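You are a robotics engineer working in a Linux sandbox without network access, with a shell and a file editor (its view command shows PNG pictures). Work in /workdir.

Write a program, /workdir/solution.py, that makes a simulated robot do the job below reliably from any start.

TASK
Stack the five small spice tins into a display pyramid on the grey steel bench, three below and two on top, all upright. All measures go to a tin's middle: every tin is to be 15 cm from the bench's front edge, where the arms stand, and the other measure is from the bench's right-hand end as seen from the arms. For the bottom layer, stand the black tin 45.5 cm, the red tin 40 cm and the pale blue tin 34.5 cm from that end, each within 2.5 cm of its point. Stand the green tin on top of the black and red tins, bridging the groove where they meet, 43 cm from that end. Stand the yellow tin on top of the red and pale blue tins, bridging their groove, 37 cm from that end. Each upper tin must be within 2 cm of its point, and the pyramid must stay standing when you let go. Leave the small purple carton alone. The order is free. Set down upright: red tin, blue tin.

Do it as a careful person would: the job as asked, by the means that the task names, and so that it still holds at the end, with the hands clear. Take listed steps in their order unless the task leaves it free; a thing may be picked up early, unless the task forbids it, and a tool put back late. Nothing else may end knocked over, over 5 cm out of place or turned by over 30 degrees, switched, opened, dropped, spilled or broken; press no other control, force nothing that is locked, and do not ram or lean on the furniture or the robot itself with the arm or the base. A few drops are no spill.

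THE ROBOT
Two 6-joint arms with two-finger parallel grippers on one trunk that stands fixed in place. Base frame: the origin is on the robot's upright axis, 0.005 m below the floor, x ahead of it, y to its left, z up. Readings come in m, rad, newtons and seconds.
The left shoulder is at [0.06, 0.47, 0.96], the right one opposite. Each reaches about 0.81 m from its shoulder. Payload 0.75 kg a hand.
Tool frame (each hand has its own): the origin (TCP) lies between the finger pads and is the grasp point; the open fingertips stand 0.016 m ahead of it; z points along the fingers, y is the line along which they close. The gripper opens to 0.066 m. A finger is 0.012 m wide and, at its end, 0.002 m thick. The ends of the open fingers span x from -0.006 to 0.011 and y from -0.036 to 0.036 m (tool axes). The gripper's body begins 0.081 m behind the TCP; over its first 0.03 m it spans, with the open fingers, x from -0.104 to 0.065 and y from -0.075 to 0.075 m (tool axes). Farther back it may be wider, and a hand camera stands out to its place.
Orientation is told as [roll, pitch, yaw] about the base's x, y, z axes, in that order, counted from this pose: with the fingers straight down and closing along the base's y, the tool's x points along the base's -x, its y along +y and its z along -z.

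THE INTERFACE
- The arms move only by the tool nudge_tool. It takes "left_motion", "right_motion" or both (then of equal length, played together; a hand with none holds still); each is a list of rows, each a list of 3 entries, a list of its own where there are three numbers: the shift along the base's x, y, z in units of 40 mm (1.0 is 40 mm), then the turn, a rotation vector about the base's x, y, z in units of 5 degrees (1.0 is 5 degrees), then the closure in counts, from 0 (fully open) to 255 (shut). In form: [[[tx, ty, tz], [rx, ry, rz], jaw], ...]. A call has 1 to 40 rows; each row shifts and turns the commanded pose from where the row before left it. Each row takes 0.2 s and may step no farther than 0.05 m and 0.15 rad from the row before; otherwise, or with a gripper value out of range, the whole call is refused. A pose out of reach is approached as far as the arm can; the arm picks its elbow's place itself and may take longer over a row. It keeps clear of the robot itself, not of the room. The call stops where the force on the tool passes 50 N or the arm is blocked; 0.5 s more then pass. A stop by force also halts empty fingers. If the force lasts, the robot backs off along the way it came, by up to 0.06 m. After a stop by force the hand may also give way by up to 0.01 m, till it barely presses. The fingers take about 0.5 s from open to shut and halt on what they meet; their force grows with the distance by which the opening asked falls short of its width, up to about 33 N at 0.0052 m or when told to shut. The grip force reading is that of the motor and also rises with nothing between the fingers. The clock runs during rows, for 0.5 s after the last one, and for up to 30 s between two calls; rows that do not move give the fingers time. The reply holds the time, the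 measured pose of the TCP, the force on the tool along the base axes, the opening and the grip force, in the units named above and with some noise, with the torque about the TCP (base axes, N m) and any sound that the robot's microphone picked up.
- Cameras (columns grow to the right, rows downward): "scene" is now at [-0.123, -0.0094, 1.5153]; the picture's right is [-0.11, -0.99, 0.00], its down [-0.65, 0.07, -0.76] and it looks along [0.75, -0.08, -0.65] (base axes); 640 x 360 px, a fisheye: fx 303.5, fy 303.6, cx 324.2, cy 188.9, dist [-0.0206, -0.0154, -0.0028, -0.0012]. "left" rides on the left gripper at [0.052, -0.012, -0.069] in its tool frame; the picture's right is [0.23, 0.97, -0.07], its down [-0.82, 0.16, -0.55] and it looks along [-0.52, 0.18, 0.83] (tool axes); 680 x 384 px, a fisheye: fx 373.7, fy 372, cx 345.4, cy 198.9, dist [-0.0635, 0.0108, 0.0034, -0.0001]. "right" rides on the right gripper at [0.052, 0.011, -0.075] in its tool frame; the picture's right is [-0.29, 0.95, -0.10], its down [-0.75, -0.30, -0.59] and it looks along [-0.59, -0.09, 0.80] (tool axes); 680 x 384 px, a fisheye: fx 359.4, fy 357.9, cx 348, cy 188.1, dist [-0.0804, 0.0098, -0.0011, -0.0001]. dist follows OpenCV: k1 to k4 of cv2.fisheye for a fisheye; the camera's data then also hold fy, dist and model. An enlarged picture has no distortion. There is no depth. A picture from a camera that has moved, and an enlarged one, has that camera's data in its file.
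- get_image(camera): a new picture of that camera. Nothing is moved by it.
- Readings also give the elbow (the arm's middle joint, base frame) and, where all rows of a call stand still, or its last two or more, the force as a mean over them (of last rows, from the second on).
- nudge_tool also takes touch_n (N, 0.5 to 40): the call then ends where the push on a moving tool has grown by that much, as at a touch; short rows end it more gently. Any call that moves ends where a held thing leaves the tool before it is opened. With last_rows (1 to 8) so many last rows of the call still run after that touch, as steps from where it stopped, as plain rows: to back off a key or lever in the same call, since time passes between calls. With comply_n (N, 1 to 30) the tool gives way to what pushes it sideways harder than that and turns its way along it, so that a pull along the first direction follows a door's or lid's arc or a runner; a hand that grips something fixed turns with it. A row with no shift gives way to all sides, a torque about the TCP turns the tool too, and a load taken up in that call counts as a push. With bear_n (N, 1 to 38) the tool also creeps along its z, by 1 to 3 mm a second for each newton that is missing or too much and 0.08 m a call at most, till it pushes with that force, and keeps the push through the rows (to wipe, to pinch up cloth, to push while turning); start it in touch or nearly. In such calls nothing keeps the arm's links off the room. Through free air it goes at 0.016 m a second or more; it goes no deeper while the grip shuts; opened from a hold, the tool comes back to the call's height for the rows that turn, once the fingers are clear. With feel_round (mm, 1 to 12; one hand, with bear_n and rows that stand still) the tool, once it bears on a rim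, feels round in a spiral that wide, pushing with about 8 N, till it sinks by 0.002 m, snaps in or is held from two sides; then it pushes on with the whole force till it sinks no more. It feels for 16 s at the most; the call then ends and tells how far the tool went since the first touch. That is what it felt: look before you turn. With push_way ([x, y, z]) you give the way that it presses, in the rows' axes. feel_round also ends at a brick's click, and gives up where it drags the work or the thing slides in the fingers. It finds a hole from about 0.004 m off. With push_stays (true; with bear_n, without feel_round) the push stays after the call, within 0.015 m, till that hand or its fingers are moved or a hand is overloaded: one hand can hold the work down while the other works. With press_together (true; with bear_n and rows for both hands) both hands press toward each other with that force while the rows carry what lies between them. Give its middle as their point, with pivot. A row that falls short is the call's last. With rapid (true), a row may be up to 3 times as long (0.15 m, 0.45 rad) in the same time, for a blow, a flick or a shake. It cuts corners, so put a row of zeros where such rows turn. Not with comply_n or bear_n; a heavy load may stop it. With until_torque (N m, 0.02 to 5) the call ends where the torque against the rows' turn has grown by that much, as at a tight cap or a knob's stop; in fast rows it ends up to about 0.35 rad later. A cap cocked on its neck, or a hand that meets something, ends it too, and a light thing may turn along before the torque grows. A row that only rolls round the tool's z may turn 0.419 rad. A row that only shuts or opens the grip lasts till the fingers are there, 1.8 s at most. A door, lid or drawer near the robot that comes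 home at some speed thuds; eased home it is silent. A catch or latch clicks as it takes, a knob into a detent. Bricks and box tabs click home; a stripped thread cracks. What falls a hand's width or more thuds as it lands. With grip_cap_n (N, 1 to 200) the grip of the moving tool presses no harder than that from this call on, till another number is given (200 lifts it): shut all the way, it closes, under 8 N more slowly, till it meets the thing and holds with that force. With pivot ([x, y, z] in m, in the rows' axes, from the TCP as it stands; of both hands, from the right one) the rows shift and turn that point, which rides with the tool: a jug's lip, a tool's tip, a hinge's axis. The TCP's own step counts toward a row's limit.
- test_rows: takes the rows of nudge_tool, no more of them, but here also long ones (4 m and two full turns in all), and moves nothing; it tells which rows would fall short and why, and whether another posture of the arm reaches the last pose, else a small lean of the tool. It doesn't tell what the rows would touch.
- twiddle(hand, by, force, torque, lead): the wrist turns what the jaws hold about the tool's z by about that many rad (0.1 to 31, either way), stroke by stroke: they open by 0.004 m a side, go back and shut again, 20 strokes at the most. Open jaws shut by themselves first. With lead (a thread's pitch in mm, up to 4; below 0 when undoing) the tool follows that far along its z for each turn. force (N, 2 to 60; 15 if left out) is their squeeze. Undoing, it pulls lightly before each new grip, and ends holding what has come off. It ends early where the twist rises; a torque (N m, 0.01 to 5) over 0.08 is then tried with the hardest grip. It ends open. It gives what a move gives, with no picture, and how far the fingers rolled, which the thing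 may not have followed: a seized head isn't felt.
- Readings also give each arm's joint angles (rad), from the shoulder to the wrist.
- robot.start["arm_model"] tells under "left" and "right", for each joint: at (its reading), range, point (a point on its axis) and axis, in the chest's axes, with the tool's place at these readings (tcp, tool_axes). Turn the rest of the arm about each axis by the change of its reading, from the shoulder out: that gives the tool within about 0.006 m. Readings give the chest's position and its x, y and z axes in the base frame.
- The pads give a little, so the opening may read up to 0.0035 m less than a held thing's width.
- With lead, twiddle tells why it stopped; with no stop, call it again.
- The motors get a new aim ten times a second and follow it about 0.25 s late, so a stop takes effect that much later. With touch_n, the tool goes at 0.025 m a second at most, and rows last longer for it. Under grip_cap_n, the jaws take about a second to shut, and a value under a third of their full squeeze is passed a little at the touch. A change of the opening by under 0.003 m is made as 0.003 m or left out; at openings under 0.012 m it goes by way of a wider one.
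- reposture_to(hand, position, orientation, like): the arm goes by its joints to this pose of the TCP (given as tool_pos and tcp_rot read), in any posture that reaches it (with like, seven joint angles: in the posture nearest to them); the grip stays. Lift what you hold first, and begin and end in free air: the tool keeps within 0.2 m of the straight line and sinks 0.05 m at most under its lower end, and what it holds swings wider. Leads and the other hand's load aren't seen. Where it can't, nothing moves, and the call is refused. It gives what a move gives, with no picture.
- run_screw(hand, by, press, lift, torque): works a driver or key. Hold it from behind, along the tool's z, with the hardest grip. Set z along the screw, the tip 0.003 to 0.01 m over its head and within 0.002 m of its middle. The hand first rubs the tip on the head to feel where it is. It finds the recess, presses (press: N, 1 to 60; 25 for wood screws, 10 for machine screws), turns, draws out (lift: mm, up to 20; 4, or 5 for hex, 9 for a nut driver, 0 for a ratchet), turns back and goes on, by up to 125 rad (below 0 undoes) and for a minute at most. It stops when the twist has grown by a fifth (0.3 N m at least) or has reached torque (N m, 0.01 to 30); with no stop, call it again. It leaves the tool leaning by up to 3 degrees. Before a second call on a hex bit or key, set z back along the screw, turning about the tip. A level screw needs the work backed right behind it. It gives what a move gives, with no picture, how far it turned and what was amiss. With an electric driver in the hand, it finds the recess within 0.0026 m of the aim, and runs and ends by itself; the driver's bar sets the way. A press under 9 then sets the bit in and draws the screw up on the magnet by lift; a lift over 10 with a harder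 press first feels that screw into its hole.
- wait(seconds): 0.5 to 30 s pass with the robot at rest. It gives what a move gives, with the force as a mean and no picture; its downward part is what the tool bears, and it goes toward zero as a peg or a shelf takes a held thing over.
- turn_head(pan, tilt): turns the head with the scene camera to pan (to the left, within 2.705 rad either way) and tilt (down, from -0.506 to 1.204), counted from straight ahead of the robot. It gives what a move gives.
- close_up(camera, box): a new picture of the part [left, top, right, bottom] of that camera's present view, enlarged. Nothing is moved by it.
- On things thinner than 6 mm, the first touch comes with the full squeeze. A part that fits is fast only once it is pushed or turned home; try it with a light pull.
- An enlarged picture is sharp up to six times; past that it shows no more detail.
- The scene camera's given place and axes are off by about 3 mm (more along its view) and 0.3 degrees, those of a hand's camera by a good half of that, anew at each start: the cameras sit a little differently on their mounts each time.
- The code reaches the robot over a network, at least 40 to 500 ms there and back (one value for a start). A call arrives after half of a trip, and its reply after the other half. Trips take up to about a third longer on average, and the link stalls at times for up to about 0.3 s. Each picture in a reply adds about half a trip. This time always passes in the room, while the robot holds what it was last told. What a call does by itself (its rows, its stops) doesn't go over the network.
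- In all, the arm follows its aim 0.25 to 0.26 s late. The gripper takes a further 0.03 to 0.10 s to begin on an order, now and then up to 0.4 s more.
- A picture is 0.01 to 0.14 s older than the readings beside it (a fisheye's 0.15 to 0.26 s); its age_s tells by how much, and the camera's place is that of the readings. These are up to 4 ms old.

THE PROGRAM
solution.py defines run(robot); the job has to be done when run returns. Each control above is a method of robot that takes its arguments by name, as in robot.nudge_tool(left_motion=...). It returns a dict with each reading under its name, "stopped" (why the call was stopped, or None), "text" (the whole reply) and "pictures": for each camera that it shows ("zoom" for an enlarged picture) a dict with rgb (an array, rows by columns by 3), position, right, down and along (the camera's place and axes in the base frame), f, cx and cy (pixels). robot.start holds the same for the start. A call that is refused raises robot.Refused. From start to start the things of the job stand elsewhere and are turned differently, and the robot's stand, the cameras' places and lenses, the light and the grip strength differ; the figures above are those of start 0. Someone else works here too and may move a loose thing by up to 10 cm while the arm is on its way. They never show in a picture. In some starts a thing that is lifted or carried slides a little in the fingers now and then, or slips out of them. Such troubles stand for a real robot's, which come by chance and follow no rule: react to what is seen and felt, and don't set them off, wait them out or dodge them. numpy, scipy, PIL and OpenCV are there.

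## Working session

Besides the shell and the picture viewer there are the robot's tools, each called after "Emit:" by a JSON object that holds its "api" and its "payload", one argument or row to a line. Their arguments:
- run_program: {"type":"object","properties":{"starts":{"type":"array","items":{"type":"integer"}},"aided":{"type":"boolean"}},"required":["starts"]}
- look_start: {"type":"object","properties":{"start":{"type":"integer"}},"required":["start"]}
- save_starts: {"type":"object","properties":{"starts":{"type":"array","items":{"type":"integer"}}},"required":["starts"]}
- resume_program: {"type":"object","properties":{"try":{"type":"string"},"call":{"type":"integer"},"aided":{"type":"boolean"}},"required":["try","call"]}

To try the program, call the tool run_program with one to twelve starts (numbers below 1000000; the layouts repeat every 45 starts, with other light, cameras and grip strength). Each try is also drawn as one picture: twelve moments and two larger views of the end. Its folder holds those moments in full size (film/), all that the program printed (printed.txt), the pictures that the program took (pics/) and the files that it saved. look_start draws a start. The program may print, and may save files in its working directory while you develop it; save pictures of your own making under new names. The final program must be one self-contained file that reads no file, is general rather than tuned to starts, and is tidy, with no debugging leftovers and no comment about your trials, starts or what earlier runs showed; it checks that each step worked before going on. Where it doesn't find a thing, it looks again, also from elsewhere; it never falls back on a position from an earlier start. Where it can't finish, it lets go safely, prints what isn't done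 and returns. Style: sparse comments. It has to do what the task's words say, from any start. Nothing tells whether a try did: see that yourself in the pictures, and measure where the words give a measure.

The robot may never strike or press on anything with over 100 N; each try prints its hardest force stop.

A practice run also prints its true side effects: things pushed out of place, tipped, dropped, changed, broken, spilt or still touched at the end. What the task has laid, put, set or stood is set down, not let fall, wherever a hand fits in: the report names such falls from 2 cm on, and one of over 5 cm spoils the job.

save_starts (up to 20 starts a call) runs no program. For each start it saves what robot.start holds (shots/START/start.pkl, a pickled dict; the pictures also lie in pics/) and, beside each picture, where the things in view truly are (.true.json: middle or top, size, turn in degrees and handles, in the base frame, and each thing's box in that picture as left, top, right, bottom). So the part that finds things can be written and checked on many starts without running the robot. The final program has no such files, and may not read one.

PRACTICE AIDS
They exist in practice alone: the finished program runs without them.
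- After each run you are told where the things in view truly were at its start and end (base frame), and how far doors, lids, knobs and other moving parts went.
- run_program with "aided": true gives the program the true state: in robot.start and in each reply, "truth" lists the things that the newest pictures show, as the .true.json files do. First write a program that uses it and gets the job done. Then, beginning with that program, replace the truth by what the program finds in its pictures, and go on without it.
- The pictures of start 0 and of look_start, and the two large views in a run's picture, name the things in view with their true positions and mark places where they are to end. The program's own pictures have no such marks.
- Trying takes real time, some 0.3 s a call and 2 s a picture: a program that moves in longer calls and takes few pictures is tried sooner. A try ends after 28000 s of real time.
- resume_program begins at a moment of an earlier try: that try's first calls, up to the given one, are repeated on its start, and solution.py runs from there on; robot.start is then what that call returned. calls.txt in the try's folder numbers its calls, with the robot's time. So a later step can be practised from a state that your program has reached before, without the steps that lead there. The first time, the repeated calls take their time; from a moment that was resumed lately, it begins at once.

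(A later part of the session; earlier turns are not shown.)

```bash
cd /workdir; cat > summ.py <<'E'
import json,pickle,numpy as np
for s in range(45):
    T={}
    for c in ['scene','left','right']:
        for t in json.load(open(f'shots/{s}/pics/000_{c}.true.json'))['things']:
            T.setdefault(t['name'],t)
    d=pickle.load(open(f'shots/{s}/start.pkl','rb'))
    b=T.get('packing bench corner')
    print(s, 'corner',b and (b['top'],b['size'],b['yaw']), d['head pan, tilt'], d['left_tool_pos'],d['right_tool_pos'])
    for n in ['pepper tin','chilli powder tin','aniseed tin','bay leaf tin','pine nut tin','yeast carton']:
        t=T.get(n)
        print('    ',n[:8],t and (t['centre'],t['size'],t['tilt']),end='')
    print()
E
python3 summ.py
```

```text
0 corner ([0.657, -0.383, 0.905], [0.44, 0.24], -83.0) [-0.112, 0.71] [0.369, 0.6673, 1.1019] [0.3296, -0.2587, 1.1156]
     pepper t ([0.527, 0.108, 0.934], [0.046, 0.046, 0.059], 0)     chilli p ([0.533, 0.026, 0.934], [0.046, 0.046, 0.059], 0)     aniseed  ([0.573, -0.269, 0.934], [0.046, 0.046, 0.059], 0)     bay leaf ([0.616, 0.097, 0.934], [0.046, 0.046, 0.059], 0)     pine nut ([0.568, 0.226, 0.934], [0.046, 0.046, 0.059], 0)     yeast ca ([0.504, 0.364, 0.935], [0.066, 0.035, 0.06], 0)
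1 corner ([0.554, -0.24, 0.891], [0.44, 0.24], -87.0) [-0.251, 0.468] [0.2727, 0.1004, 1.1352] [0.262, -0.1251, 1.1002]
     pepper t ([0.444, 0.14, 0.92], [0.045, 0.045, 0.059], 0)     chilli p ([0.429, 0.038, 0.92], [0.045, 0.045, 0.059], 0)     aniseed  ([0.462, -0.165, 0.92], [0.045, 0.045, 0.059], 0)     bay leaf ([0.567, 0.156, 0.92], [0.045, 0.045, 0.059], 0)     pine nut ([0.494, 0.282, 0.92], [0.045, 0.045, 0.059], 0)     yeast ca ([0.472, 0.42, 0.92], [0.064, 0.034, 0.058], 0)
2 corner ([0.53, -0.308, 0.899], [0.44, 0.24], -94.0) [-0.571, 0.728] [0.3858, 0.637, 1.0968] [0.3107, -0.2805, 1.1635]
     pepper t ([0.464, -0.012, 0.93], [0.047, 0.047, 0.061], 0)     chilli p ([0.441, -0.14, 0.93], [0.047, 0.047, 0.061], 0)     aniseed  ([0.433, -0.452, 0.93], [0.047, 0.047, 0.061], 0)     bay leaf ([0.59, -0.025, 0.93], [0.047, 0.047, 0.061], 0)     pine nut ([0.516, 0.072, 0.93], [0.047, 0.047, 0.061], 0)     yeast ca None
3 corner ([0.568, -0.301, 0.891], [0.44, 0.24], -88.0) [0.058, 0.511] [0.2828, 0.0654, 1.1012] [0.2921, -0.2007, 1.1444]
     pepper t ([0.468, 0.143, 0.921], [0.047, 0.047, 0.061], 0)     chilli p ([0.459, 0.026, 0.921], [0.047, 0.047, 0.061], 0)     aniseed  ([0.488, -0.258, 0.921], [0.047, 0.047, 0.061], 0)     bay leaf ([0.607, 0.144, 0.921], [0.047, 0.047, 0.061], 0)     pine nut ([0.524, 0.227, 0.921], [0.047, 0.047, 0.061], 0)     yeast ca ([0.503, 0.365, 0.922], [0.068, 0.036, 0.062], 0)
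4 corner ([0.568, -0.242, 0.901], [0.44, 0.24], -93.0) [0.173, 0.501] [0.3368, 0.7091, 1.095] [0.2708, -0.1056, 1.1083]
     pepper t ([0.509, 0.175, 0.93], [0.045, 0.045, 0.058], 0)     chilli p ([0.478, 0.062, 0.93], [0.045, 0.045, 0.058], 0)     aniseed  ([0.502, -0.282, 0.93], [0.045, 0.045, 0.058], 0)     bay leaf ([0.632, 0.151, 0.93], [0.045, 0.045, 0.058], 0)     pine nut ([0.572, 0.252, 0.93], [0.045, 0.045, 0.058], 0)     yeast ca ([0.555, 0.391, 0.932], [0.068, 0.036, 0.062], 0)
5 corner ([0.565, -0.3, 0.901], [0.44, 0.24], -83.0) [-0.394, 0.421] [0.2743, 0.097, 1.1101] [0.308, -0.1748, 1.1104]
     pepper t ([0.418, 0.094, 0.93], [0.045, 0.045, 0.058], 0)     chilli p ([0.429, 0.01, 0.93], [0.045, 0.045, 0.058], 0)     aniseed  ([0.493, -0.346, 0.93], [0.045, 0.045, 0.058], 0)     bay leaf ([0.506, 0.112, 0.93], [0.045, 0.045, 0.058], 0)     pine nut ([0.463, 0.217, 0.93], [0.045, 0.045, 0.058], 0)     yeast ca ([0.43, 0.365, 0.932], [0.067, 0.036, 0.062], 0)
6 corner None [0.218, 0.314] [0.3655, 0.6712, 1.104] [0.2867, -0.2089, 1.159]
     pepper t ([0.563, 0.109, 0.936], [0.047, 0.047, 0.061], 0)     chilli p ([0.531, -0.012, 0.936], [0.047, 0.047, 0.061], 0)     aniseed  ([0.574, -0.34, 0.936], [0.047, 0.047, 0.061], 0)     bay leaf ([0.652, 0.088, 0.936], [0.047, 0.047, 0.061], 0)     pine nut ([0.589, 0.192, 0.936], [0.047, 0.047, 0.061], 0)     yeast ca ([0.564, 0.333, 0.936], [0.067, 0.035, 0.061], 0)
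7 corner ([0.557, -0.255, 0.907], [0.44, 0.24], -89.0) [-0.099, 0.457] [0.2847, 0.0572, 1.1162] [0.296, -0.195, 1.1175]
     pepper t ([0.453, 0.095, 0.937], [0.046, 0.046, 0.059], 0)     chilli p ([0.42, -0.028, 0.937], [0.046, 0.046, 0.059], 0)     aniseed  ([0.471, -0.296, 0.937], [0.046, 0.046, 0.059], 0)     bay leaf ([0.548, 0.065, 0.937], [0.046, 0.046, 0.059], 0)     pine nut ([0.486, 0.174, 0.937], [0.046, 0.046, 0.059], 0)     yeast ca ([0.473, 0.318, 0.937], [0.065, 0.034, 0.059], 0)
8 corner ([0.476, -0.307, 0.904], [0.44, 0.24], -96.0) [-0.072, 0.679] [0.2856, 0.0543, 1.1152] [0.3044, -0.1819, 1.117]
     pepper t ([0.45, 0.106, 0.935], [0.048, 0.048, 0.061], 0)     chilli p ([0.452, -0.028, 0.935], [0.048, 0.048, 0.061], 0)     aniseed  ([0.417, -0.307, 0.935], [0.048, 0.048, 0.061], 0)     bay leaf ([0.556, 0.07, 0.935], [0.048, 0.048, 0.061], 0)     pine nut ([0.507, 0.258, 0.935], [0.048, 0.048, 0.061], 0)     yeast ca ([0.502, 0.358, 0.935], [0.066, 0.035, 0.061], 0)
9 corner None [-0.286, 0.824] [0.282, 0.0697, 1.1164] [0.2953, -0.1966, 1.1172]
     pepper t ([0.472, 0.086, 0.937], [0.046, 0.046, 0.059], 0)     chilli p ([0.479, 0.002, 0.937], [0.046, 0.046, 0.059], 0)     aniseed  ([0.455, -0.311, 0.937], [0.046, 0.046, 0.059], 0)     bay leaf ([0.567, 0.101, 0.937], [0.046, 0.046, 0.059], 0)     pine nut ([0.524, 0.217, 0.937], [0.046, 0.046, 0.059], 0)     yeast ca ([0.491, 0.352, 0.938], [0.067, 0.036, 0.061], 0)
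10 corner ([0.545, -0.251, 0.893], [0.44, 0.24], -88.0) [-0.497, 1.072] [0.3627, 0.6754, 1.0893] [0.2962, -0.1944, 1.1445]
     pepper t ([0.466, 0.021, 0.923], [0.046, 0.046, 0.06], 0)     chilli p ([0.454, -0.074, 0.923], [0.046, 0.046, 0.06], 0)     aniseed  ([0.462, -0.275, 0.923], [0.046, 0.046, 0.06], 0)     bay leaf ([0.575, 0.045, 0.923], [0.046, 0.046, 0.06], 0)     pine nut ([0.504, 0.09, 0.923], [0.046, 0.046, 0.06], 0)     yeast ca None
11 corner ([0.66, -0.313, 0.899], [0.44, 0.24], -85.0) [-0.316, 0.618] [0.3625, 0.6762, 1.099] [0.2999, -0.1894, 1.1101]
     pepper t ([0.558, 0.062, 0.929], [0.047, 0.047, 0.06], 0)     chilli p ([0.581, -0.015, 0.929], [0.047, 0.047, 0.06], 0)     aniseed  ([0.59, -0.317, 0.929], [0.047, 0.047, 0.06], 0)     bay leaf ([0.651, 0.081, 0.929], [0.047, 0.047, 0.06], 0)     pine nut ([0.589, 0.175, 0.929], [0.047, 0.047, 0.06], 0)     yeast ca ([0.549, 0.327, 0.929], [0.065, 0.034, 0.059], 0)
12 corner ([0.503, -0.396, 0.897], [0.44, 0.24], -93.0) [-0.553, 1.07] [0.2847, 0.0565, 1.107] [0.301, -0.1872, 1.1079]
     pepper t ([0.46, 0.089, 0.927], [0.046, 0.046, 0.06], 0)     chilli p ([0.468, -0.017, 0.927], [0.046, 0.046, 0.06], 0)     aniseed  ([0.439, -0.29, 0.927], [0.046, 0.046, 0.06], 0)     bay leaf ([0.574, 0.056, 0.927], [0.046, 0.046, 0.06], 0)     pine nut ([0.513, 0.221, 0.927], [0.046, 0.046, 0.06], 0)     yeast ca ([0.502, 0.342, 0.927], [0.066, 0.035, 0.06], 0)
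13 corner ([0.542, -0.246, 0.909], [0.44, 0.24], -85.0) [0.019, 0.66] [0.2826, 0.0683, 1.1194] [0.2613, -0.1265, 1.1201]
     pepper t ([0.416, 0.054, 0.939], [0.046, 0.046, 0.06], 0)     chilli p ([0.39, -0.028, 0.939], [0.046, 0.046, 0.06], 0)     aniseed  ([0.438, -0.295, 0.939], [0.046, 0.046, 0.06], 0)     bay leaf ([0.52, 0.093, 0.939], [0.046, 0.046, 0.06], 0)     pine nut ([0.426, 0.137, 0.939], [0.046, 0.046, 0.06], 0)     yeast ca ([0.422, 0.327, 0.938], [0.063, 0.033, 0.057], 0)
14 corner ([0.515, -0.34, 0.894], [0.44, 0.24], -93.0) [-0.492, 0.934] [0.2781, 0.0845, 1.1025] [0.3124, -0.166, 1.1032]
     pepper t ([0.467, 0.13, 0.923], [0.045, 0.045, 0.059], 0)     chilli p ([0.435, -0.002, 0.923], [0.045, 0.045, 0.059], 0)     aniseed  ([0.456, -0.245, 0.923], [0.045, 0.045, 0.059], 0)     bay leaf ([0.597, 0.111, 0.923], [0.045, 0.045, 0.059], 0)     pine nut ([0.522, 0.2, 0.923], [0.045, 0.045, 0.059], 0)     yeast ca ([0.51, 0.348, 0.923], [0.064, 0.034, 0.058], 0)
15 corner ([0.508, -0.373, 0.896], [0.44, 0.24], -96.0) [-0.393, 1.136] [0.3833, 0.6408, 1.0923] [0.2883, -0.2055, 1.1067]
     pepper t ([0.484, 0.048, 0.925], [0.046, 0.046, 0.059], 0)     chilli p ([0.443, -0.023, 0.925], [0.046, 0.046, 0.059], 0)     aniseed  ([0.421, -0.374, 0.925], [0.046, 0.046, 0.059], 0)     bay leaf ([0.587, 0.055, 0.925], [0.046, 0.046, 0.059], 0)     pine nut ([0.516, 0.157, 0.925], [0.046, 0.046, 0.059], 0)     yeast ca ([0.514, 0.319, 0.927], [0.068, 0.036, 0.062], 0)
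16 corner ([0.528, -0.28, 0.904], [0.44, 0.24], -90.0) [0.093, 0.866] [0.3442, 0.7011, 1.105] [0.2613, -0.1261, 1.1152]
     pepper t ([0.452, 0.181, 0.934], [0.047, 0.047, 0.061], 0)     chilli p ([0.427, 0.072, 0.934], [0.047, 0.047, 0.061], 0)     aniseed  ([0.438, -0.299, 0.934], [0.047, 0.047, 0.061], 0)     bay leaf ([0.552, 0.174, 0.934], [0.047, 0.047, 0.061], 0)     pine nut ([0.491, 0.297, 0.934], [0.047, 0.047, 0.061], 0)     yeast ca ([0.474, 0.431, 0.935], [0.067, 0.036, 0.061], 0)
17 corner ([0.583, -0.316, 0.909], [0.44, 0.24], -89.0) [0.003, 0.438] [0.2813, 0.0708, 1.1177] [0.2951, -0.1963, 1.1195]
     pepper t ([0.515, -0.008, 0.938], [0.045, 0.045, 0.059], 0)     chilli p ([0.479, -0.135, 0.938], [0.045, 0.045, 0.059], 0)     aniseed  ([0.507, -0.385, 0.938], [0.045, 0.045, 0.059], 0)     bay leaf ([0.616, -0.022, 0.938], [0.045, 0.045, 0.059], 0)     pine nut ([0.548, 0.103, 0.938], [0.045, 0.045, 0.059], 0)     yeast ca ([0.535, 0.212, 0.939], [0.066, 0.035, 0.06], 0)
18 corner ([0.563, -0.225, 0.895], [0.44, 0.24], -87.0) [0.042, 0.447] [0.3584, 0.6812, 1.0916] [0.2567, -0.1352, 1.1282]
     pepper t ([0.481, -0.004, 0.924], [0.045, 0.045, 0.058], 0)     chilli p ([0.456, -0.095, 0.924], [0.045, 0.045, 0.058], 0)     aniseed  ([0.514, -0.307, 0.924], [0.045, 0.045, 0.058], 0)     bay leaf ([0.59, 0.022, 0.924], [0.045, 0.045, 0.058], 0)     pine nut ([0.507, 0.143, 0.924], [0.045, 0.045, 0.058], 0)     yeast ca None
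19 corner ([0.52, -0.248, 0.902], [0.44, 0.24], -92.0) [0.23, 0.965] [0.2607, 0.1284, 1.1106] [0.2711, -0.1041, 1.1103]
     pepper t ([0.445, 0.235, 0.931], [0.045, 0.045, 0.058], 0)     chilli p ([0.464, 0.155, 0.931], [0.045, 0.045, 0.058], 0)     aniseed  ([0.453, -0.153, 0.931], [0.045, 0.045, 0.058], 0)     bay leaf ([0.574, 0.204, 0.931], [0.045, 0.045, 0.058], 0)     pine nut ([0.492, 0.326, 0.931], [0.045, 0.045, 0.058], 0)     yeast ca None
20 corner ([0.538, -0.299, 0.895], [0.44, 0.24], -90.0) [-0.293, 0.812] [0.3279, 0.7194, 1.0953] [0.2641, -0.1207, 1.107]
     pepper t ([0.475, 0.201, 0.926], [0.047, 0.047, 0.061], 0)     chilli p ([0.479, 0.11, 0.926], [0.047, 0.047, 0.061], 0)     aniseed  ([0.469, -0.205, 0.926], [0.047, 0.047, 0.061], 0)     bay leaf ([0.576, 0.21, 0.926], [0.047, 0.047, 0.061], 0)     pine nut ([0.528, 0.335, 0.926], [0.047, 0.047, 0.061], 0)     yeast ca ([0.489, 0.446, 0.925], [0.066, 0.035, 0.06], 0)
21 corner ([0.522, -0.282, 0.903], [0.44, 0.24], -91.0) [-0.089, 0.972] [0.3529, 0.6892, 1.1014] [0.2926, -0.2003, 1.1135]
     pepper t ([0.464, 0.11, 0.932], [0.045, 0.045, 0.058], 0)     chilli p ([0.426, 0.005, 0.932], [0.045, 0.045, 0.058], 0)     aniseed  ([0.437, -0.191, 0.932], [0.045, 0.045, 0.058], 0)     bay leaf ([0.535, 0.104, 0.932], [0.045, 0.045, 0.058], 0)     pine nut ([0.499, 0.204, 0.932], [0.045, 0.045, 0.058], 0)     yeast ca ([0.471, 0.356, 0.934], [0.067, 0.035, 0.061], 0)
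22 corner ([0.561, -0.223, 0.897], [0.44, 0.24], -84.0) [0.047, 0.819] [0.326, 0.7215, 1.0942] [0.2575, -0.1336, 1.1447]
     pepper t ([0.466, 0.203, 0.926], [0.046, 0.046, 0.059], 0)     chilli p ([0.442, 0.064, 0.926], [0.046, 0.046, 0.059], 0)     aniseed  ([0.521, -0.257, 0.926], [0.046, 0.046, 0.059], 0)     bay leaf ([0.553, 0.206, 0.926], [0.046, 0.046, 0.059], 0)     pine nut ([0.476, 0.303, 0.926], [0.046, 0.046, 0.059], 0)     yeast ca ([0.424, 0.434, 0.925], [0.063, 0.033, 0.057], 0)
23 corner ([0.501, -0.304, 0.895], [0.44, 0.24], -96.0) [-0.03, 0.414] [0.3578, 0.6828, 1.0935] [0.2591, -0.1306, 1.1047]
     pepper t ([0.465, 0.137, 0.924], [0.046, 0.046, 0.059], 0)     chilli p ([0.418, 0.035, 0.924], [0.046, 0.046, 0.059], 0)     aniseed  ([0.42, -0.284, 0.924], [0.046, 0.046, 0.059], 0)     bay leaf ([0.547, 0.135, 0.924], [0.046, 0.046, 0.059], 0)     pine nut ([0.527, 0.22, 0.924], [0.046, 0.046, 0.059], 0)     yeast ca ([0.522, 0.366, 0.926], [0.068, 0.036, 0.062], 0)
24 corner ([0.507, -0.32, 0.89], [0.44, 0.24], -92.0) [-0.405, 0.489] [0.2852, 0.0564, 1.1005] [0.3038, -0.1828, 1.1012]
     pepper t ([0.45, 0.054, 0.92], [0.046, 0.046, 0.06], 0)     chilli p ([0.448, -0.034, 0.92], [0.046, 0.046, 0.06], 0)     aniseed  ([0.437, -0.326, 0.92], [0.046, 0.046, 0.06], 0)     bay leaf ([0.526, 0.085, 0.92], [0.046, 0.046, 0.06], 0)     pine nut ([0.509, 0.214, 0.92], [0.046, 0.046, 0.06], 0)     yeast ca ([0.473, 0.327, 0.92], [0.065, 0.035, 0.059], 0)
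25 corner ([0.539, -0.311, 0.907], [0.44, 0.24], -97.0) [-0.504, 0.771] [0.3755, 0.656, 1.1038] [0.2877, -0.2064, 1.1176]
     pepper t ([0.531, 0.039, 0.936], [0.045, 0.045, 0.059], 0)     chilli p ([0.486, -0.087, 0.936], [0.045, 0.045, 0.059], 0)     aniseed  ([0.478, -0.378, 0.936], [0.045, 0.045, 0.059], 0)     bay leaf ([0.615, -0.01, 0.936], [0.045, 0.045, 0.059], 0)     pine nut ([0.574, 0.149, 0.936], [0.045, 0.045, 0.059], 0)     yeast ca None
26 corner ([0.538, -0.272, 0.909], [0.44, 0.24], -93.0) [0.049, 0.447] [0.3408, 0.705, 1.1009] [0.2672, -0.1143, 1.117]
     pepper t ([0.481, 0.188, 0.938], [0.045, 0.045, 0.058], 0)     chilli p ([0.464, 0.08, 0.938], [0.045, 0.045, 0.058], 0)     aniseed  ([0.474, -0.284, 0.938], [0.045, 0.045, 0.058], 0)     bay leaf ([0.555, 0.154, 0.938], [0.045, 0.045, 0.058], 0)     pine nut ([0.527, 0.301, 0.938], [0.045, 0.045, 0.058], 0)     yeast ca ([0.523, 0.403, 0.938], [0.066, 0.035, 0.06], 0)
27 corner ([0.549, -0.312, 0.91], [0.44, 0.24], -89.0) [-0.08, 0.464] [0.2866, 0.0506, 1.1211] [0.3063, -0.1778, 1.123]
     pepper t ([0.475, 0.042, 0.941], [0.048, 0.048, 0.062], 0)     chilli p ([0.435, -0.024, 0.941], [0.048, 0.048, 0.062], 0)     aniseed  ([0.476, -0.395, 0.941], [0.048, 0.048, 0.062], 0)     bay leaf ([0.597, 0.044, 0.941], [0.048, 0.048, 0.062], 0)     pine nut ([0.514, 0.152, 0.941], [0.048, 0.048, 0.062], 0)     yeast ca ([0.487, 0.295, 0.939], [0.064, 0.034, 0.058], 0)
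28 corner ([0.51, -0.33, 0.904], [0.44, 0.24], -96.0) [-0.485, 0.391] [0.2868, 0.0488, 1.1136] [0.3345, -0.252, 1.115]
     pepper t ([0.482, 0.099, 0.934], [0.046, 0.046, 0.06], 0)     chilli p ([0.474, 0.017, 0.934], [0.046, 0.046, 0.06], 0)     aniseed  ([0.443, -0.22, 0.934], [0.046, 0.046, 0.06], 0)     bay leaf ([0.549, 0.065, 0.934], [0.046, 0.046, 0.06], 0)     pine nut ([0.542, 0.21, 0.934], [0.046, 0.046, 0.06], 0)     yeast ca ([0.524, 0.365, 0.935], [0.068, 0.036, 0.062], 0)
29 corner ([0.535, -0.185, 0.891], [0.44, 0.24], -89.0) [-0.241, 0.892] [0.2721, 0.1011, 1.1007] [0.2798, -0.0756, 1.1001]
     pepper t ([0.46, 0.165, 0.92], [0.046, 0.046, 0.059], 0)     chilli p ([0.473, 0.102, 0.92], [0.046, 0.046, 0.059], 0)     aniseed  ([0.468, -0.211, 0.92], [0.046, 0.046, 0.059], 0)     bay leaf ([0.587, 0.174, 0.92], [0.046, 0.046, 0.059], 0)     pine nut ([0.507, 0.295, 0.92], [0.046, 0.046, 0.059], 0)     yeast ca ([0.475, 0.44, 0.92], [0.064, 0.034, 0.059], 0)
30 corner ([0.531, -0.205, 0.903], [0.44, 0.24], -85.0) [0.225, 0.611] [0.2855, 0.211, 1.1166] [0.2736, -0.0957, 1.115]
     pepper t ([0.418, 0.261, 0.934], [0.048, 0.048, 0.062], 0)     chilli p ([0.398, 0.186, 0.934], [0.048, 0.048, 0.062], 0)     aniseed  ([0.437, -0.05, 0.934], [0.048, 0.048, 0.062], 0)     bay leaf ([0.491, 0.252, 0.934], [0.048, 0.048, 0.062], 0)     pine nut ([0.444, 0.458, 0.934], [0.048, 0.048, 0.062], 0)     yeast ca ([0.422, 0.545, 0.933], [0.067, 0.035, 0.061], 0)
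31 corner ([0.578, -0.311, 0.906], [0.44, 0.24], -88.0) [-0.178, 0.52] [0.2655, 0.1172, 1.1157] [0.3088, -0.1746, 1.1165]
     pepper t ([0.486, 0.197, 0.936], [0.045, 0.045, 0.059], 0)     chilli p ([0.463, 0.118, 0.936], [0.045, 0.045, 0.059], 0)     aniseed  ([0.481, -0.122, 0.936], [0.045, 0.045, 0.059], 0)     bay leaf ([0.595, 0.222, 0.936], [0.045, 0.045, 0.059], 0)     pine nut ([0.508, 0.276, 0.936], [0.045, 0.045, 0.059], 0)     yeast ca ([0.492, 0.449, 0.936], [0.066, 0.035, 0.061], 0)
32 corner None [0.033, 0.871] [0.2769, 0.088, 1.1117] [0.3099, -0.1716, 1.143]
     pepper t ([0.483, 0.095, 0.932], [0.045, 0.045, 0.058], 0)     chilli p ([0.46, -0.04, 0.932], [0.045, 0.045, 0.058], 0)     aniseed  ([0.488, -0.272, 0.932], [0.045, 0.045, 0.058], 0)     bay leaf ([0.58, 0.081, 0.932], [0.045, 0.045, 0.058], 0)     pine nut ([0.524, 0.196, 0.932], [0.045, 0.045, 0.058], 0)     yeast ca ([0.51, 0.304, 0.933], [0.064, 0.034, 0.059], 0)
33 corner None [-0.435, 0.794] [0.3309, 0.7163, 1.1013] [0.2597, -0.1287, 1.1136]
     pepper t ([0.506, 0.225, 0.933], [0.047, 0.047, 0.061], 0)     chilli p ([0.454, 0.109, 0.933], [0.047, 0.047, 0.061], 0)     aniseed  ([0.486, -0.269, 0.933], [0.047, 0.047, 0.061], 0)     bay leaf ([0.602, 0.202, 0.933], [0.047, 0.047, 0.061], 0)     pine nut ([0.54, 0.311, 0.933], [0.047, 0.047, 0.061], 0)     yeast ca ([0.528, 0.472, 0.932], [0.065, 0.035, 0.059], 0)
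34 corner ([0.505, -0.271, 0.904], [0.44, 0.24], -91.0) [-0.11, 1.11] [0.3391, 0.7062, 1.1017] [0.2659, -0.1175, 1.1383]
     pepper t ([0.457, 0.176, 0.933], [0.045, 0.045, 0.058], 0)     chilli p ([0.444, 0.043, 0.933], [0.045, 0.045, 0.058], 0)     aniseed  ([0.43, -0.173, 0.933], [0.045, 0.045, 0.058], 0)     bay leaf ([0.56, 0.162, 0.933], [0.045, 0.045, 0.058], 0)     pine nut ([0.498, 0.277, 0.933], [0.045, 0.045, 0.058], 0)     yeast ca ([0.463, 0.414, 0.935], [0.066, 0.035, 0.06], 0)
35 corner ([0.549, -0.233, 0.903], [0.44, 0.24], -88.0) [-0.236, 1.133] [0.3156, 0.7323, 1.1023] [0.2615, -0.1264, 1.1353]
     pepper t ([0.473, 0.227, 0.933], [0.047, 0.047, 0.06], 0)     chilli p ([0.442, 0.134, 0.933], [0.047, 0.047, 0.06], 0)     aniseed  ([0.474, -0.122, 0.933], [0.047, 0.047, 0.06], 0)     bay leaf ([0.539, 0.22, 0.933], [0.047, 0.047, 0.06], 0)     pine nut ([0.494, 0.321, 0.933], [0.047, 0.047, 0.06], 0)     yeast ca ([0.474, 0.459, 0.934], [0.067, 0.036, 0.061], 0)
36 corner ([0.584, -0.334, 0.899], [0.44, 0.24], -85.0) [-0.026, 1.038] [0.3683, 0.6665, 1.0958] [0.3001, -0.1878, 1.1491]
     pepper t ([0.475, 0.089, 0.93], [0.048, 0.048, 0.062], 0)     chilli p ([0.453, -0.003, 0.93], [0.048, 0.048, 0.062], 0)     aniseed  ([0.515, -0.358, 0.93], [0.048, 0.048, 0.062], 0)     bay leaf ([0.552, 0.118, 0.93], [0.048, 0.048, 0.062], 0)     pine nut ([0.525, 0.188, 0.93], [0.048, 0.048, 0.062], 0)     yeast ca ([0.463, 0.351, 0.929], [0.066, 0.035, 0.06], 0)
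37 corner ([0.538, -0.218, 0.906], [0.44, 0.24], -84.0) [-0.026, 0.538] [0.2762, 0.0896, 1.1189] [0.2952, -0.1954, 1.1545]
     pepper t ([0.439, 0.051, 0.937], [0.048, 0.048, 0.062], 0)     chilli p ([0.426, -0.051, 0.937], [0.048, 0.048, 0.062], 0)     aniseed  ([0.48, -0.366, 0.937], [0.048, 0.048, 0.062], 0)     bay leaf ([0.548, 0.057, 0.937], [0.048, 0.048, 0.062], 0)     pine nut ([0.456, 0.128, 0.937], [0.048, 0.048, 0.062], 0)     yeast ca ([0.443, 0.285, 0.936], [0.065, 0.035, 0.059], 0)
38 corner ([0.543, -0.289, 0.898], [0.44, 0.24], -92.0) [-0.155, 0.424] [0.2837, 0.0616, 1.1085] [0.2845, -0.2109, 1.1451]
     pepper t ([0.482, 0.0, 0.928], [0.047, 0.047, 0.061], 0)     chilli p ([0.452, -0.105, 0.928], [0.047, 0.047, 0.061], 0)     aniseed  ([0.458, -0.31, 0.928], [0.047, 0.047, 0.061], 0)     bay leaf ([0.58, -0.008, 0.928], [0.047, 0.047, 0.061], 0)     pine nut ([0.506, 0.072, 0.928], [0.047, 0.047, 0.061], 0)     yeast ca ([0.5, 0.268, 0.927], [0.065, 0.034, 0.059], 0)
39 corner ([0.535, -0.289, 0.903], [0.44, 0.24], -89.0) [0.089, 1.126] [0.2866, 0.0463, 1.1106] [0.2919, -0.2007, 1.1387]
     pepper t ([0.457, 0.07, 0.932], [0.045, 0.045, 0.058], 0)     chilli p ([0.471, -0.032, 0.932], [0.045, 0.045, 0.058], 0)     aniseed  ([0.481, -0.348, 0.932], [0.045, 0.045, 0.058], 0)     bay leaf ([0.552, 0.045, 0.932], [0.045, 0.045, 0.058], 0)     pine nut ([0.513, 0.16, 0.932], [0.045, 0.045, 0.058], 0)     yeast ca ([0.469, 0.338, 0.934], [0.067, 0.036, 0.062], 0)
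40 corner ([0.498, -0.336, 0.895], [0.44, 0.24], -94.0) [-0.606, 1.035] [0.2858, 0.0515, 1.1046] [0.3028, -0.1834, 1.1062]
     pepper t ([0.466, 0.09, 0.925], [0.046, 0.046, 0.06], 0)     chilli p ([0.421, -0.029, 0.925], [0.046, 0.046, 0.06], 0)     aniseed  ([0.441, -0.284, 0.925], [0.046, 0.046, 0.06], 0)     bay leaf ([0.533, 0.073, 0.925], [0.046, 0.046, 0.06], 0)     pine nut ([0.492, 0.157, 0.925], [0.046, 0.046, 0.06], 0)     yeast ca ([0.507, 0.315, 0.926], [0.066, 0.035, 0.061], 0)
41 corner ([0.532, -0.324, 0.905], [0.44, 0.24], -90.0) [0.056, 0.946] [0.2812, 0.0723, 1.1161] [0.3058, -0.1795, 1.1171]
     pepper t ([0.441, 0.098, 0.935], [0.047, 0.047, 0.061], 0)     chilli p ([0.444, 0.022, 0.935], [0.047, 0.047, 0.061], 0)     aniseed  ([0.444, -0.363, 0.935], [0.047, 0.047, 0.061], 0)     bay leaf ([0.537, 0.076, 0.935], [0.047, 0.047, 0.061], 0)     pine nut ([0.483, 0.212, 0.935], [0.047, 0.047, 0.061], 0)     yeast ca ([0.47, 0.353, 0.935], [0.066, 0.035, 0.06], 0)
42 corner ([0.549, -0.308, 0.908], [0.44, 0.24], -95.0) [-0.281, 0.67] [0.2789, 0.0835, 1.1185] [0.2622, -0.1232, 1.1194]
     pepper t ([0.516, 0.166, 0.938], [0.047, 0.047, 0.06], 0)     chilli p ([0.488, 0.024, 0.938], [0.047, 0.047, 0.06], 0)     aniseed  ([0.48, -0.319, 0.938], [0.047, 0.047, 0.06], 0)     bay leaf ([0.629, 0.14, 0.938], [0.047, 0.047, 0.06], 0)     pine nut ([0.582, 0.242, 0.938], [0.047, 0.047, 0.06], 0)     yeast ca ([0.561, 0.373, 0.938], [0.066, 0.035, 0.06], 0)
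43 corner ([0.539, -0.255, 0.901], [0.44, 0.24], -91.0) [0.091, 0.798] [0.313, 0.1655, 1.113] [0.2693, -0.1088, 1.1123]
     pepper t ([0.482, 0.246, 0.932], [0.047, 0.047, 0.061], 0)     chilli p ([0.444, 0.138, 0.932], [0.047, 0.047, 0.061], 0)     aniseed  ([0.462, -0.128, 0.932], [0.047, 0.047, 0.061], 0)     bay leaf ([0.551, 0.233, 0.932], [0.047, 0.047, 0.061], 0)     pine nut ([0.527, 0.423, 0.932], [0.047, 0.047, 0.061], 0)     yeast ca ([0.511, 0.509, 0.93], [0.063, 0.033, 0.058], 0)
44 corner ([0.579, -0.239, 0.89], [0.44, 0.24], -86.0) [-0.117, 0.873] [0.3416, 0.7037, 1.0884] [0.314, -0.164, 1.0998]
     pepper t ([0.504, 0.132, 0.919], [0.045, 0.045, 0.058], 0)     chilli p ([0.487, 0.043, 0.919], [0.045, 0.045, 0.058], 0)     aniseed  ([0.528, -0.291, 0.919], [0.045, 0.045, 0.058], 0)     bay leaf ([0.59, 0.148, 0.919], [0.045, 0.045, 0.058], 0)     pine nut ([0.512, 0.215, 0.919], [0.045, 0.045, 0.058], 0)     yeast ca ([0.469, 0.38, 0.921], [0.067, 0.036, 0.061], 0)
```

```bash
cd /workdir; mkdir -p v; python3 -c "
import cv2,numpy as np
for k in range(5):
    ims=[cv2.imread(f'shots/{s}/pics/000_scene.png') for s in range(9*k,9*k+9)]
    cv2.imwrite(f'v/m{k}.png',np.vstack([np.hstack(ims[i*3:i*3+3]) for i in range(3)]))
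"
```

```text
(no output)
```

View /workdir/v/m0.png

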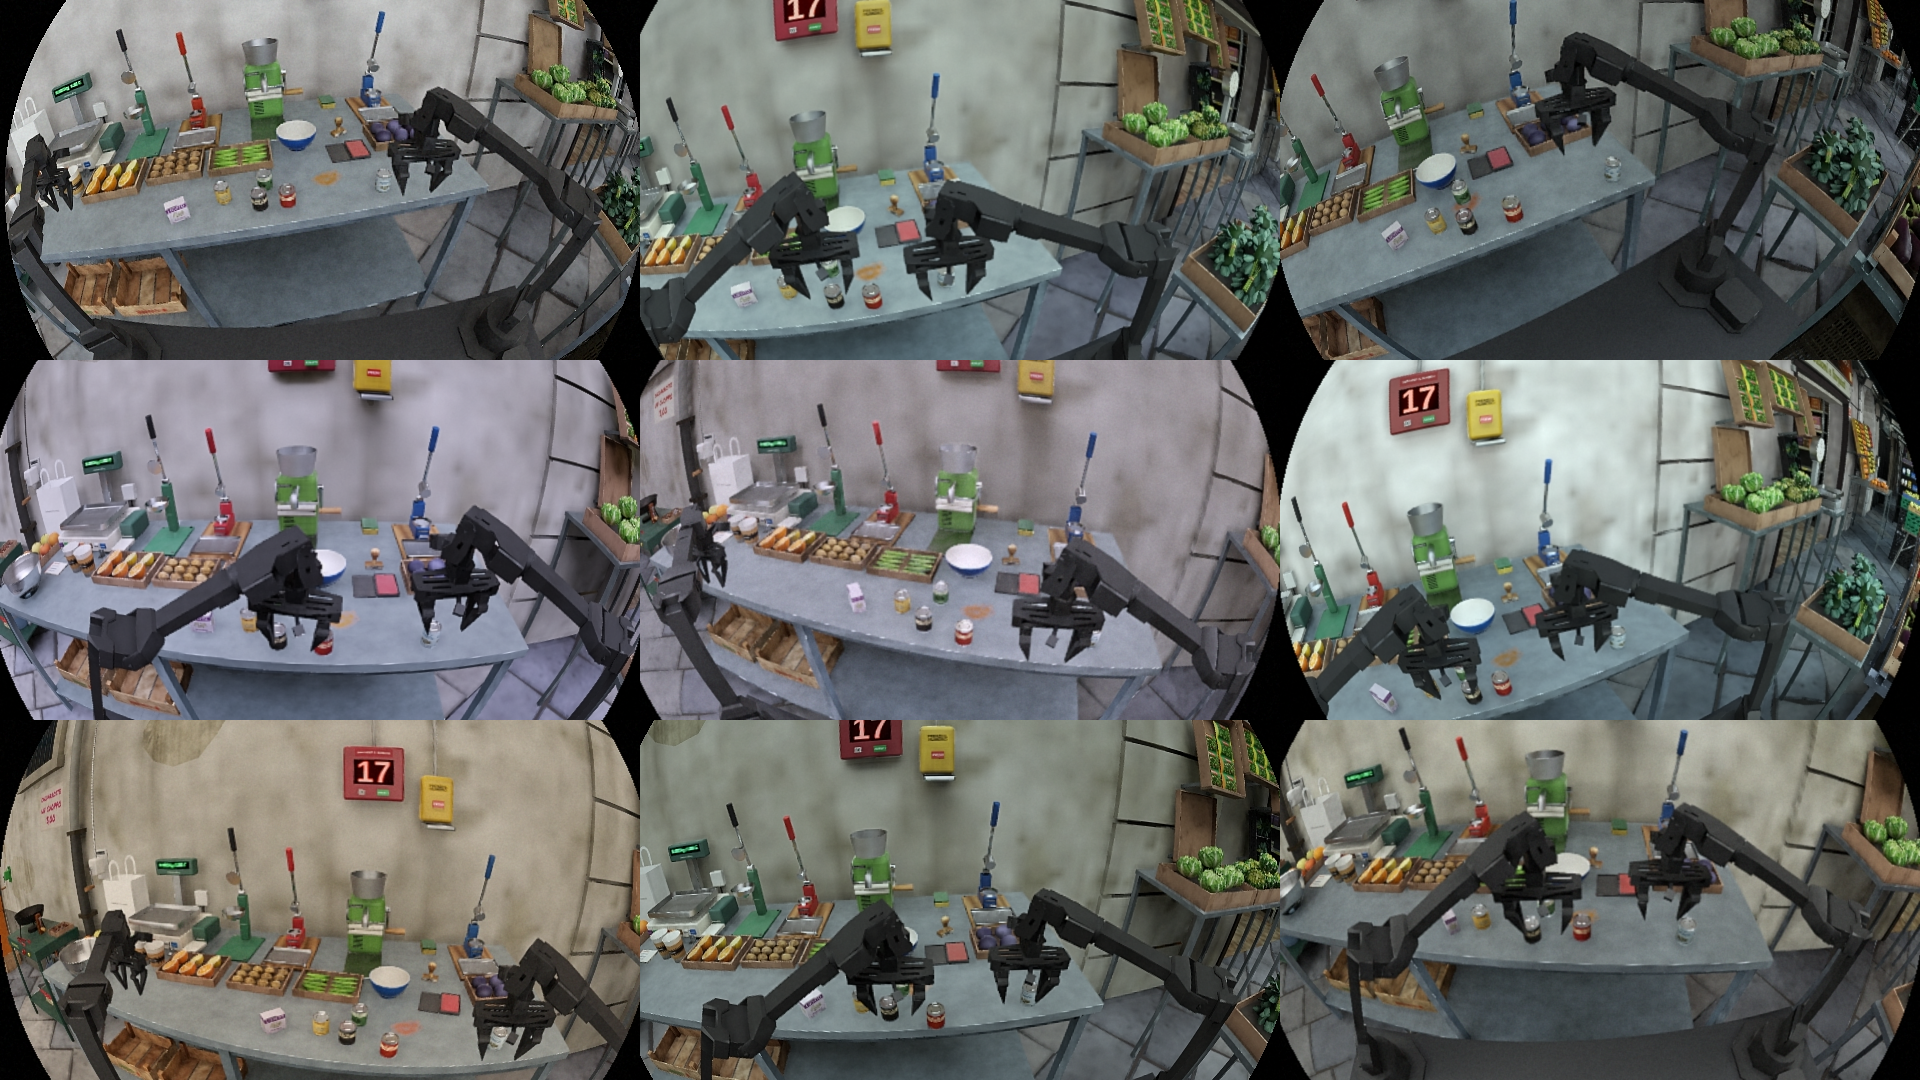

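```bash
cd /workdir; cat > solution.py <<'E'
import numpy as np, pickle, time
from scipy.spatial.transform import Rotation as Rot

def run(robot):
    s = robot.start
    log = []
    def show(r):
        print({k: v for k, v in r.items() if k not in ('pictures', 'text', 'truth', 'arm_model')})
        print(r['text'][:600])
        print({c: {a: (b if a != 'rgb' else b.shape) for a, b in p.items()} for c, p in r.get('pictures', {}).items()})
        print('truth', r.get('truth') and str(r['truth'])[:400])
        log.append(dict(r))
    l = (np.array([0.25, 0.65, 1.15]) - s['left_tool_pos']) / 0.04 / 20
    r = (np.array([0.22, -0.72, 1.2]) - s['right_tool_pos']) / 0.04 / 20
    a = robot.nudge_tool(left_motion=[[list(l), [0, 0, 0], 0]] * 20, right_motion=[[list(r), [0, 0, 0], 0]] * 20)
    show(a)
    show(robot.turn_head(pan=-0.2, tilt=0.75))
    show(robot.get_image(camera='scene'))
    show(robot.close_up(camera='scene', box=[180, 150, 286, 210]))
    show(robot.close_up(camera='scene', box=[120, 100, 320, 240]))
    show(robot.close_up(camera='scene', box=[300, 100, 500, 240]))
    show(robot.close_up(camera='scene', box=[235, 165, 275, 205]))
    show(robot.test_rows(right_motion=[[[5, 5, 0], [0, 0, 0], 0]] * 4))
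    pickle.dump(log, open('log.pkl', 'wb'))
E
```

```text
(no output)
```

Emit:
{"api": "run_program", "payload": {
  "starts": [0],
  "aided": true
}}

```text
start 0: the program ran to its end; ended at 10 s after 8 calls; force stops 0; side effects: none; picture: runs/004_start0/film.png
truly, at the start (base frame, m): pepper tin middle [0.527, 0.108, 0.934], turned -83.0 degrees; packing bench corner top [0.657, -0.383, 0.905], turned -83.0 degrees; chilli powder tin middle [0.533, 0.026, 0.934], turned -13.0 degrees; aniseed tin middle [0.573, -0.269, 0.934], turned -83.0 degrees; bay leaf tin middle [0.616, 0.097, 0.934], turned 5.0 degrees; pine nut tin middle [0.568, 0.226, 0.934], turned -66.0 degrees; orange half middle [0.666, 0.709, 0.933], turned 126.0 degrees; orange half middle [0.678, 0.627, 0.933], turned 134.0 degrees; orange half middle [0.654, 0.792, 0.933], turned 124.0 degrees; yeast carton middle [0.504, 0.364, 0.935], turned -65.0 degrees; citrus tray middle [0.708, 0.717, 0.922], turned -82.0 degrees; walnut middle [0.705, 0.514, 0.928], turned 21.0 degrees; paper cup middle [0.67, 0.909, 0.961], turned -83.0 degrees; lemon half middle [0.75, 0.721, 0.929], turned 124.0 degrees; orange half middle [0.739, 0.804, 0.933], turned 131.0 degrees; lemon half middle [0.762, 0.639, 0.929], turned 129.0 degrees
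truly, at the end (base frame, m): pepper tin middle [0.527, 0.108, 0.934], turned -83.0 degrees; packing bench corner top [0.657, -0.383, 0.905], turned -83.0 degrees; chilli powder tin middle [0.533, 0.026, 0.934], turned -13.0 degrees; aniseed tin middle [0.573, -0.269, 0.934], turned -83.0 degrees; bay leaf tin middle [0.616, 0.097, 0.934], turned 5.0 degrees; pine nut tin middle [0.568, 0.226, 0.934], turned -66.0 degrees; yeast carton middle [0.504, 0.364, 0.935], turned -65.0 degrees
wder tin', 'centre': [0.533, 0.026, 0.934], 'size': [0.046, 0.046, 0.059], 'yaw': -13.0, 'tilt': 0, 'foot_top_z': [0.905, 0.964]}, {'nam
{'stopped': None, '2.74 times; it has an f, cx and cy of its own': ''}
2.74 times; it has an f, cx and cy of its own
{'zoom': {'position': array([-0.1258, -0.0165,  1.512 ]), 'right': array([-0.1991, -0.98  ,  0.    ]), 'down': array([-0.6678,  0.1357, -0.7318]), 'along': array([ 0.7172, -0.1457, -0.6815]), 'f': 830.4, 'cx': 68.5, 'cy': 383.4, 'age_s': 0.176, 'rgb': (640, 640, 3)}}
truth [{'name': 'pepper tin', 'centre': [0.527, 0.108, 0.934], 'size': [0.046, 0.046, 0.059], 'yaw': -83.0, 'tilt': 0, 'foot_top_z': [0.905, 0.964]}, {'name': 'packing bench corner', 'top': [0.657, -0.383, 0.905], 'size': [0.44, 0.24], 'yaw': -83.0}, {'name': 'chilli powder tin', 'centre': [0.533, 0.026, 0.934], 'size': [0.046, 0.046, 0.059], 'yaw': -13.0, 'tilt': 0, 'foot_top_z': [0.905, 0.964]}, {'nam
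{'stopped': None, '7.87 times; it has an f, cx and cy of its own': ''}
7.87 times; it has an f, cx and cy of its own
{'zoom': {'position': array([-0.1258, -0.0165,  1.512 ]), 'right': array([-0.1991, -0.98  ,  0.    ]), 'down': array([-0.6678,  0.1357, -0.7318]), 'along': array([ 0.7172, -0.1457, -0.6815]), 'f': 2387.5, 'cx': 877.7, 'cy': 351.3, 'age_s': 0.182, 'rgb': (640, 640, 3)}}
truth [{'name': 'pepper tin', 'centre': [0.527, 0.108, 0.934], 'size': [0.046, 0.046, 0.059], 'yaw': -83.0, 'tilt': 0, 'foot_top_z': [0.905, 0.964]}, {'name': 'packing bench corner', 'top': [0.657, -0.383, 0.905], 'size': [0.44, 0.24], 'yaw': -83.0}, {'name': 'chilli powder tin', 'centre': [0.533, 0.026, 0.934], 'size': [0.046, 0.046, 0.059], 'yaw': -13.0, 'tilt': 0, 'foot_top_z': [0.905, 0.964]}, {'nam
{'stopped': None, 'right hand would fall short': 'row 2, 3, 4 (row 2: joint 5 at its end (1 is at the shoulder); short by 0.223 m and 0.0 rad; no clear posture reaches the last pose from here)'}
right hand would fall short: row 2, 3, 4 (row 2: joint 5 at its end (1 is at the shoulder); short by 0.223 m and 0.0 rad; no clear posture reaches the last pose from here)
{}
truth [{'name': 'pepper tin', 'centre': [0.527, 0.108, 0.934], 'size': [0.046, 0.046, 0.059], 'yaw': -83.0, 'tilt': 0, 'foot_top_z': [0.905, 0.964]}, {'name': 'packing bench corner', 'top': [0.657, -0.383, 0.905], 'size': [0.44, 0.24], 'yaw': -83.0}, {'name': 'chilli powder tin', 'centre': [0.533, 0.026, 0.934], 'size': [0.046, 0.046, 0.059], 'yaw': -13.0, 'tilt': 0, 'foot_top_z': [0.905, 0.964]}, {'nam
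```

```bash
cd /workdir; ls runs/004_start0 runs/004_start0/*/; grep -v '^truth' runs/004_start0/printed.txt | cut -c1-1100 | head -70; cat runs/004_start0/calls.txt | cut -c1-200
```

```text
runs/004_start0:
calls.txt
film
film.png
log.pkl
pics
printed.txt
solution.py

runs/004_start0/film/:
00_0s.png
01_0s.png
02_6s.png
03_6s.png
04_6s.png
05_6s.png
06_7s.png
07_7s.png
08_7s.png
09_7s.png
10_10s.png
11_10s.png

runs/004_start0/pics/:
000_left.json
000_left.png
000_right.json
000_right.png
000_scene.json
000_scene.png
004_scene.json
004_scene.png
005_zoom.json
005_zoom.png
006_zoom.json
006_zoom.png
007_zoom.json
007_zoom.png
008_zoom.json
008_zoom.png
{'stopped': None, 't': 4.8, 'left_tool_pos': [0.2549, 0.6514, 1.149], 'left_tcp_rot': [-0.026, 0.03, -0.003], 'left_wrist_force': [11.3, 8.4, 8.7], 'left_ft_torque': [0.18, -0.31, -0.02], 'left_finger_gap': 0.066, 'left_grip_force': 0.0, 'left_joint angles': [-0.749, -0.243, 0.0, 1.532, -0.002, 1.892, -0.752], 'left_elbow': [0.05, 0.4599, 1.2661], 'right_tool_pos': [0.2208, -0.7216, 1.1987], 'right_tcp_rot': [0.012, -0.004, 0.003], 'right_wrist_force': [-5.0, 9.9, -12.8], 'right_ft_torque': [-0.29, -0.23, 0.0], 'right_finger_gap': 0.066, 'right_grip_force': 0.0, 'right_joint angles': [-1.009, -0.091, 0.0, 1.197, 0.01, 2.044, -1.009], 'right_elbow': [0.077, -0.497, 1.264], "left joints allow a turn about the tool's z of": [2.269, -3.665], "right joints allow a turn about the tool's z of": [4.014, -1.92], 'chest position': [0.0002, 0.0, 0.9598], 'chest axes': [[1.0, 0.0, 0.0], [0.0, 1.0, 0.0], [0.0, 0.0, 1.0]], 'head pan, tilt': [-0.112, 0.71]}
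t: 4.8
left_tool_pos: [0.2549, 0.6514, 1.149]
left_tcp_rot: [-0.026, 0.03, -0.003]
left_wrist_force: [11.3, 8.4, 8.7]
left_ft_torque: [0.18, -0.31, -0.02]
left_finger_gap: 0.066
left_grip_force: 0.0
left_joint angles: [-0.749, -0.243, 0.0, 1.532, -0.002, 1.892, -0.752]
left_elbow: [0.05, 0.4599, 1.2661]
right_tool_pos: [0.2208, -0.7216, 1.1987]
right_tcp_rot: [0.012, -0.004, 0.003]
right_wrist_force: [-5.0, 9.9, -12.8]
right_ft_torque: [-0.29, -0.23, 0.0]
right_finger_gap: 0.066
right_grip_force: 0.0
right_joint angles: [-1.009, -0.091, 0.0, 1.197, 0.01, 2.044, -1.009]
right_elbow: [0.077, -0.
{}
{'stopped': None, 't': 6.2, 'left_tool_pos': [0.2545, 0.6516, 1.149], 'left_tcp_rot': [-0.026, 0.03, -0.003], 'left_wrist_force': [10.7, 8.9, 7.5], 'left_ft_torque': [0.21, -0.37, -0.02], 'left_finger_gap': 0.066, 'left_grip_force': 0.1, 'left_joint angles': [-0.75, -0.243, 0.0, 1.532, -0.002, 1.892, -0.754], 'left_elbow': [0.05, 0.4599, 1.2661], 'right_tool_pos': [0.2203, -0.7224, 1.1989], 'right_tcp_rot': [0.012, -0.004, 0.001], 'right_wrist_force': [-4.9, 10.2, -13.8], 'right_ft_torque': [-0.35, -0.23, -0.04], 'right_finger_gap': 0.066, 'right_grip_force': 0.0, 'right_joint angles': [-1.011, -0.089, 0.0, 1.194, 0.01, 2.046, -1.009], 'right_elbow': [0.0769, -0.4981, 1.264], 'chest position': [0.0002, 0.0, 0.9598], 'chest axes': [[1.0, 0.0, 0.0], [0.0, 1.0, 0.0], [0.0, 0.0, 1.0]], 'head pan, tilt': [-0.201, 0.75]}
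t: 6.2
left_tool_pos: [0.2545, 0.6516, 1.149]
left_tcp_rot: [-0.026, 0.03, -0.003]
left_wrist_force: [10.7, 8.9, 7.5]
left_ft_torque: [0.21, -0.37, -0.02]
left_finger_gap: 0.066
left_grip_force: 0.1
left_joint angles: [-0.75, -0.243, 0.0, 1.532, -0.002, 1.892, -0.754]
left_elbow: [0.05, 0.4599, 1.2661]
right_tool_pos: [0.2203, -0.7224, 1.1989]
right_tcp_rot: [0.012, -0.004, 0.001]
right_wrist_force: [-4.9, 10.2, -13.8]
right_ft_torque: [-0.35, -0.23, -0.04]
right_finger_gap: 0.066
right_grip_force: 0.0
right_joint angles: [-1.011, -0.089, 0.0, 1.194, 0.01, 2.046, -1.009]
right_elbow: [0.0769, 
{}
{'stopped': None, 'taken': ''}
taken
{'scene': {'position': array([-0.1258, -0.0165,  1.512 ]), 'right': array([-0.1991, -0.98  ,  0.    ]), 'down': array([-0.6678,  0.1357, -0.7318]), 'along': array([ 0.7172, -0.1457, -0.6815]), 'f': 303.5, 'cx': 324.2, 'cy': 188.9, 'fy': 303.6, 'dist': array([-0.0206, -0.0154, -0.0028, -0.0012]), 'model': 'fisheye', 'age_s': 0.181, 'rgb': (360, 640, 3)}}
{'stopped': None, '5.34 times; it has an f, cx and cy of its own': ''}
5.34 times; it has an f, cx and cy of its own
{'zoom': {'position': array([-0.1258, -0.0165,  1.512 ]), 'right': array([-0.1991, -0.98  ,  0.    ]), 'down': array([-0.6678,  0.1357, -0.7318]), 'along': array([ 0.7172, -0.1457, -0.6815]), 'f': 1620.5, 'cx': 844.7, 'cy': 372.3, 'age_s': 0.199, 'rgb': (640, 640, 3)}}
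{'stopped': None, '2.53 times; it has an f, cx and cy of its own': ''}
2.53 times; it has an f, cx and cy of its own
{'zoom': {'position': array([-0.1258, -0.0165,  1.512 ]), 'right': array([-0.1991, -0.98  ,  0.    ]), 'down': array([-0.6678,  0.1357, -0.7318]), 'along': array([ 0.7172, -0.1457, -0.6815]), 'f': 767.3, 'cx': 650.4, 'cy': 382.4, 'age_s': 0.194, 'rgb': (640, 640, 3)}}
{'stopped': None, '2.74 times; it has an f, cx and cy of its own': ''}
2.74 times; it has an f, cx and cy of its own
{'zoom': {'position': array([-0.1258, -0.0165,  1.512 ]), 'right': array([-0.1991, -0.98  ,  0.    ]), 'down': array([-0.6678,  0.1357, -0.7318]), 'along': array([ 0.7172, -0.1457, -0.6815]), 'f': 830.4, 'cx': 68.5, 'cy': 383.4, 'age_s': 0.176, 'rgb': (640, 640, 3)}}
{'stopped': None, '7.87 times; it has an f, cx and cy of its own': ''}
7.87 times; it has an f, cx and cy of its own
{'zoom': {'position': array([-0.1258, -0.0165,  1.512 ]), 'right': array([-0.1991, -0.98  ,  0.    ]), 'down': array([-0.6678,  0.1357, -0.7318]), 'along': array([ 0.7172, -0.1457, -0.6815]), 'f': 2387.5, 'cx': 877.7, 'cy': 351.3, 'age_s': 0.182, 'rgb': (640, 640, 3)}}
{'stopped': None, 'right hand would fall short': 'row 2, 3, 4 (row 2: joint 5 at its end (1 is at the shoulder); short by 0.223 m and 0.0 rad; no clear posture reaches the last pose from here)'}
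right hand would fall short: row 2, 3, 4 (row 2: joint 5 at its end (1 is at the shoulder); short by 0.223 m and 0.0 rad; no clear posture reaches the last pose from here)
{}
1 4.8 s nudge_tool
2 6.2 s turn_head
3 6.6 s get_image
4 7.1 s close_up
5 7.7 s close_up
6 8.2 s close_up
7 8.8 s close_up
8 9.4 s test_rows
```

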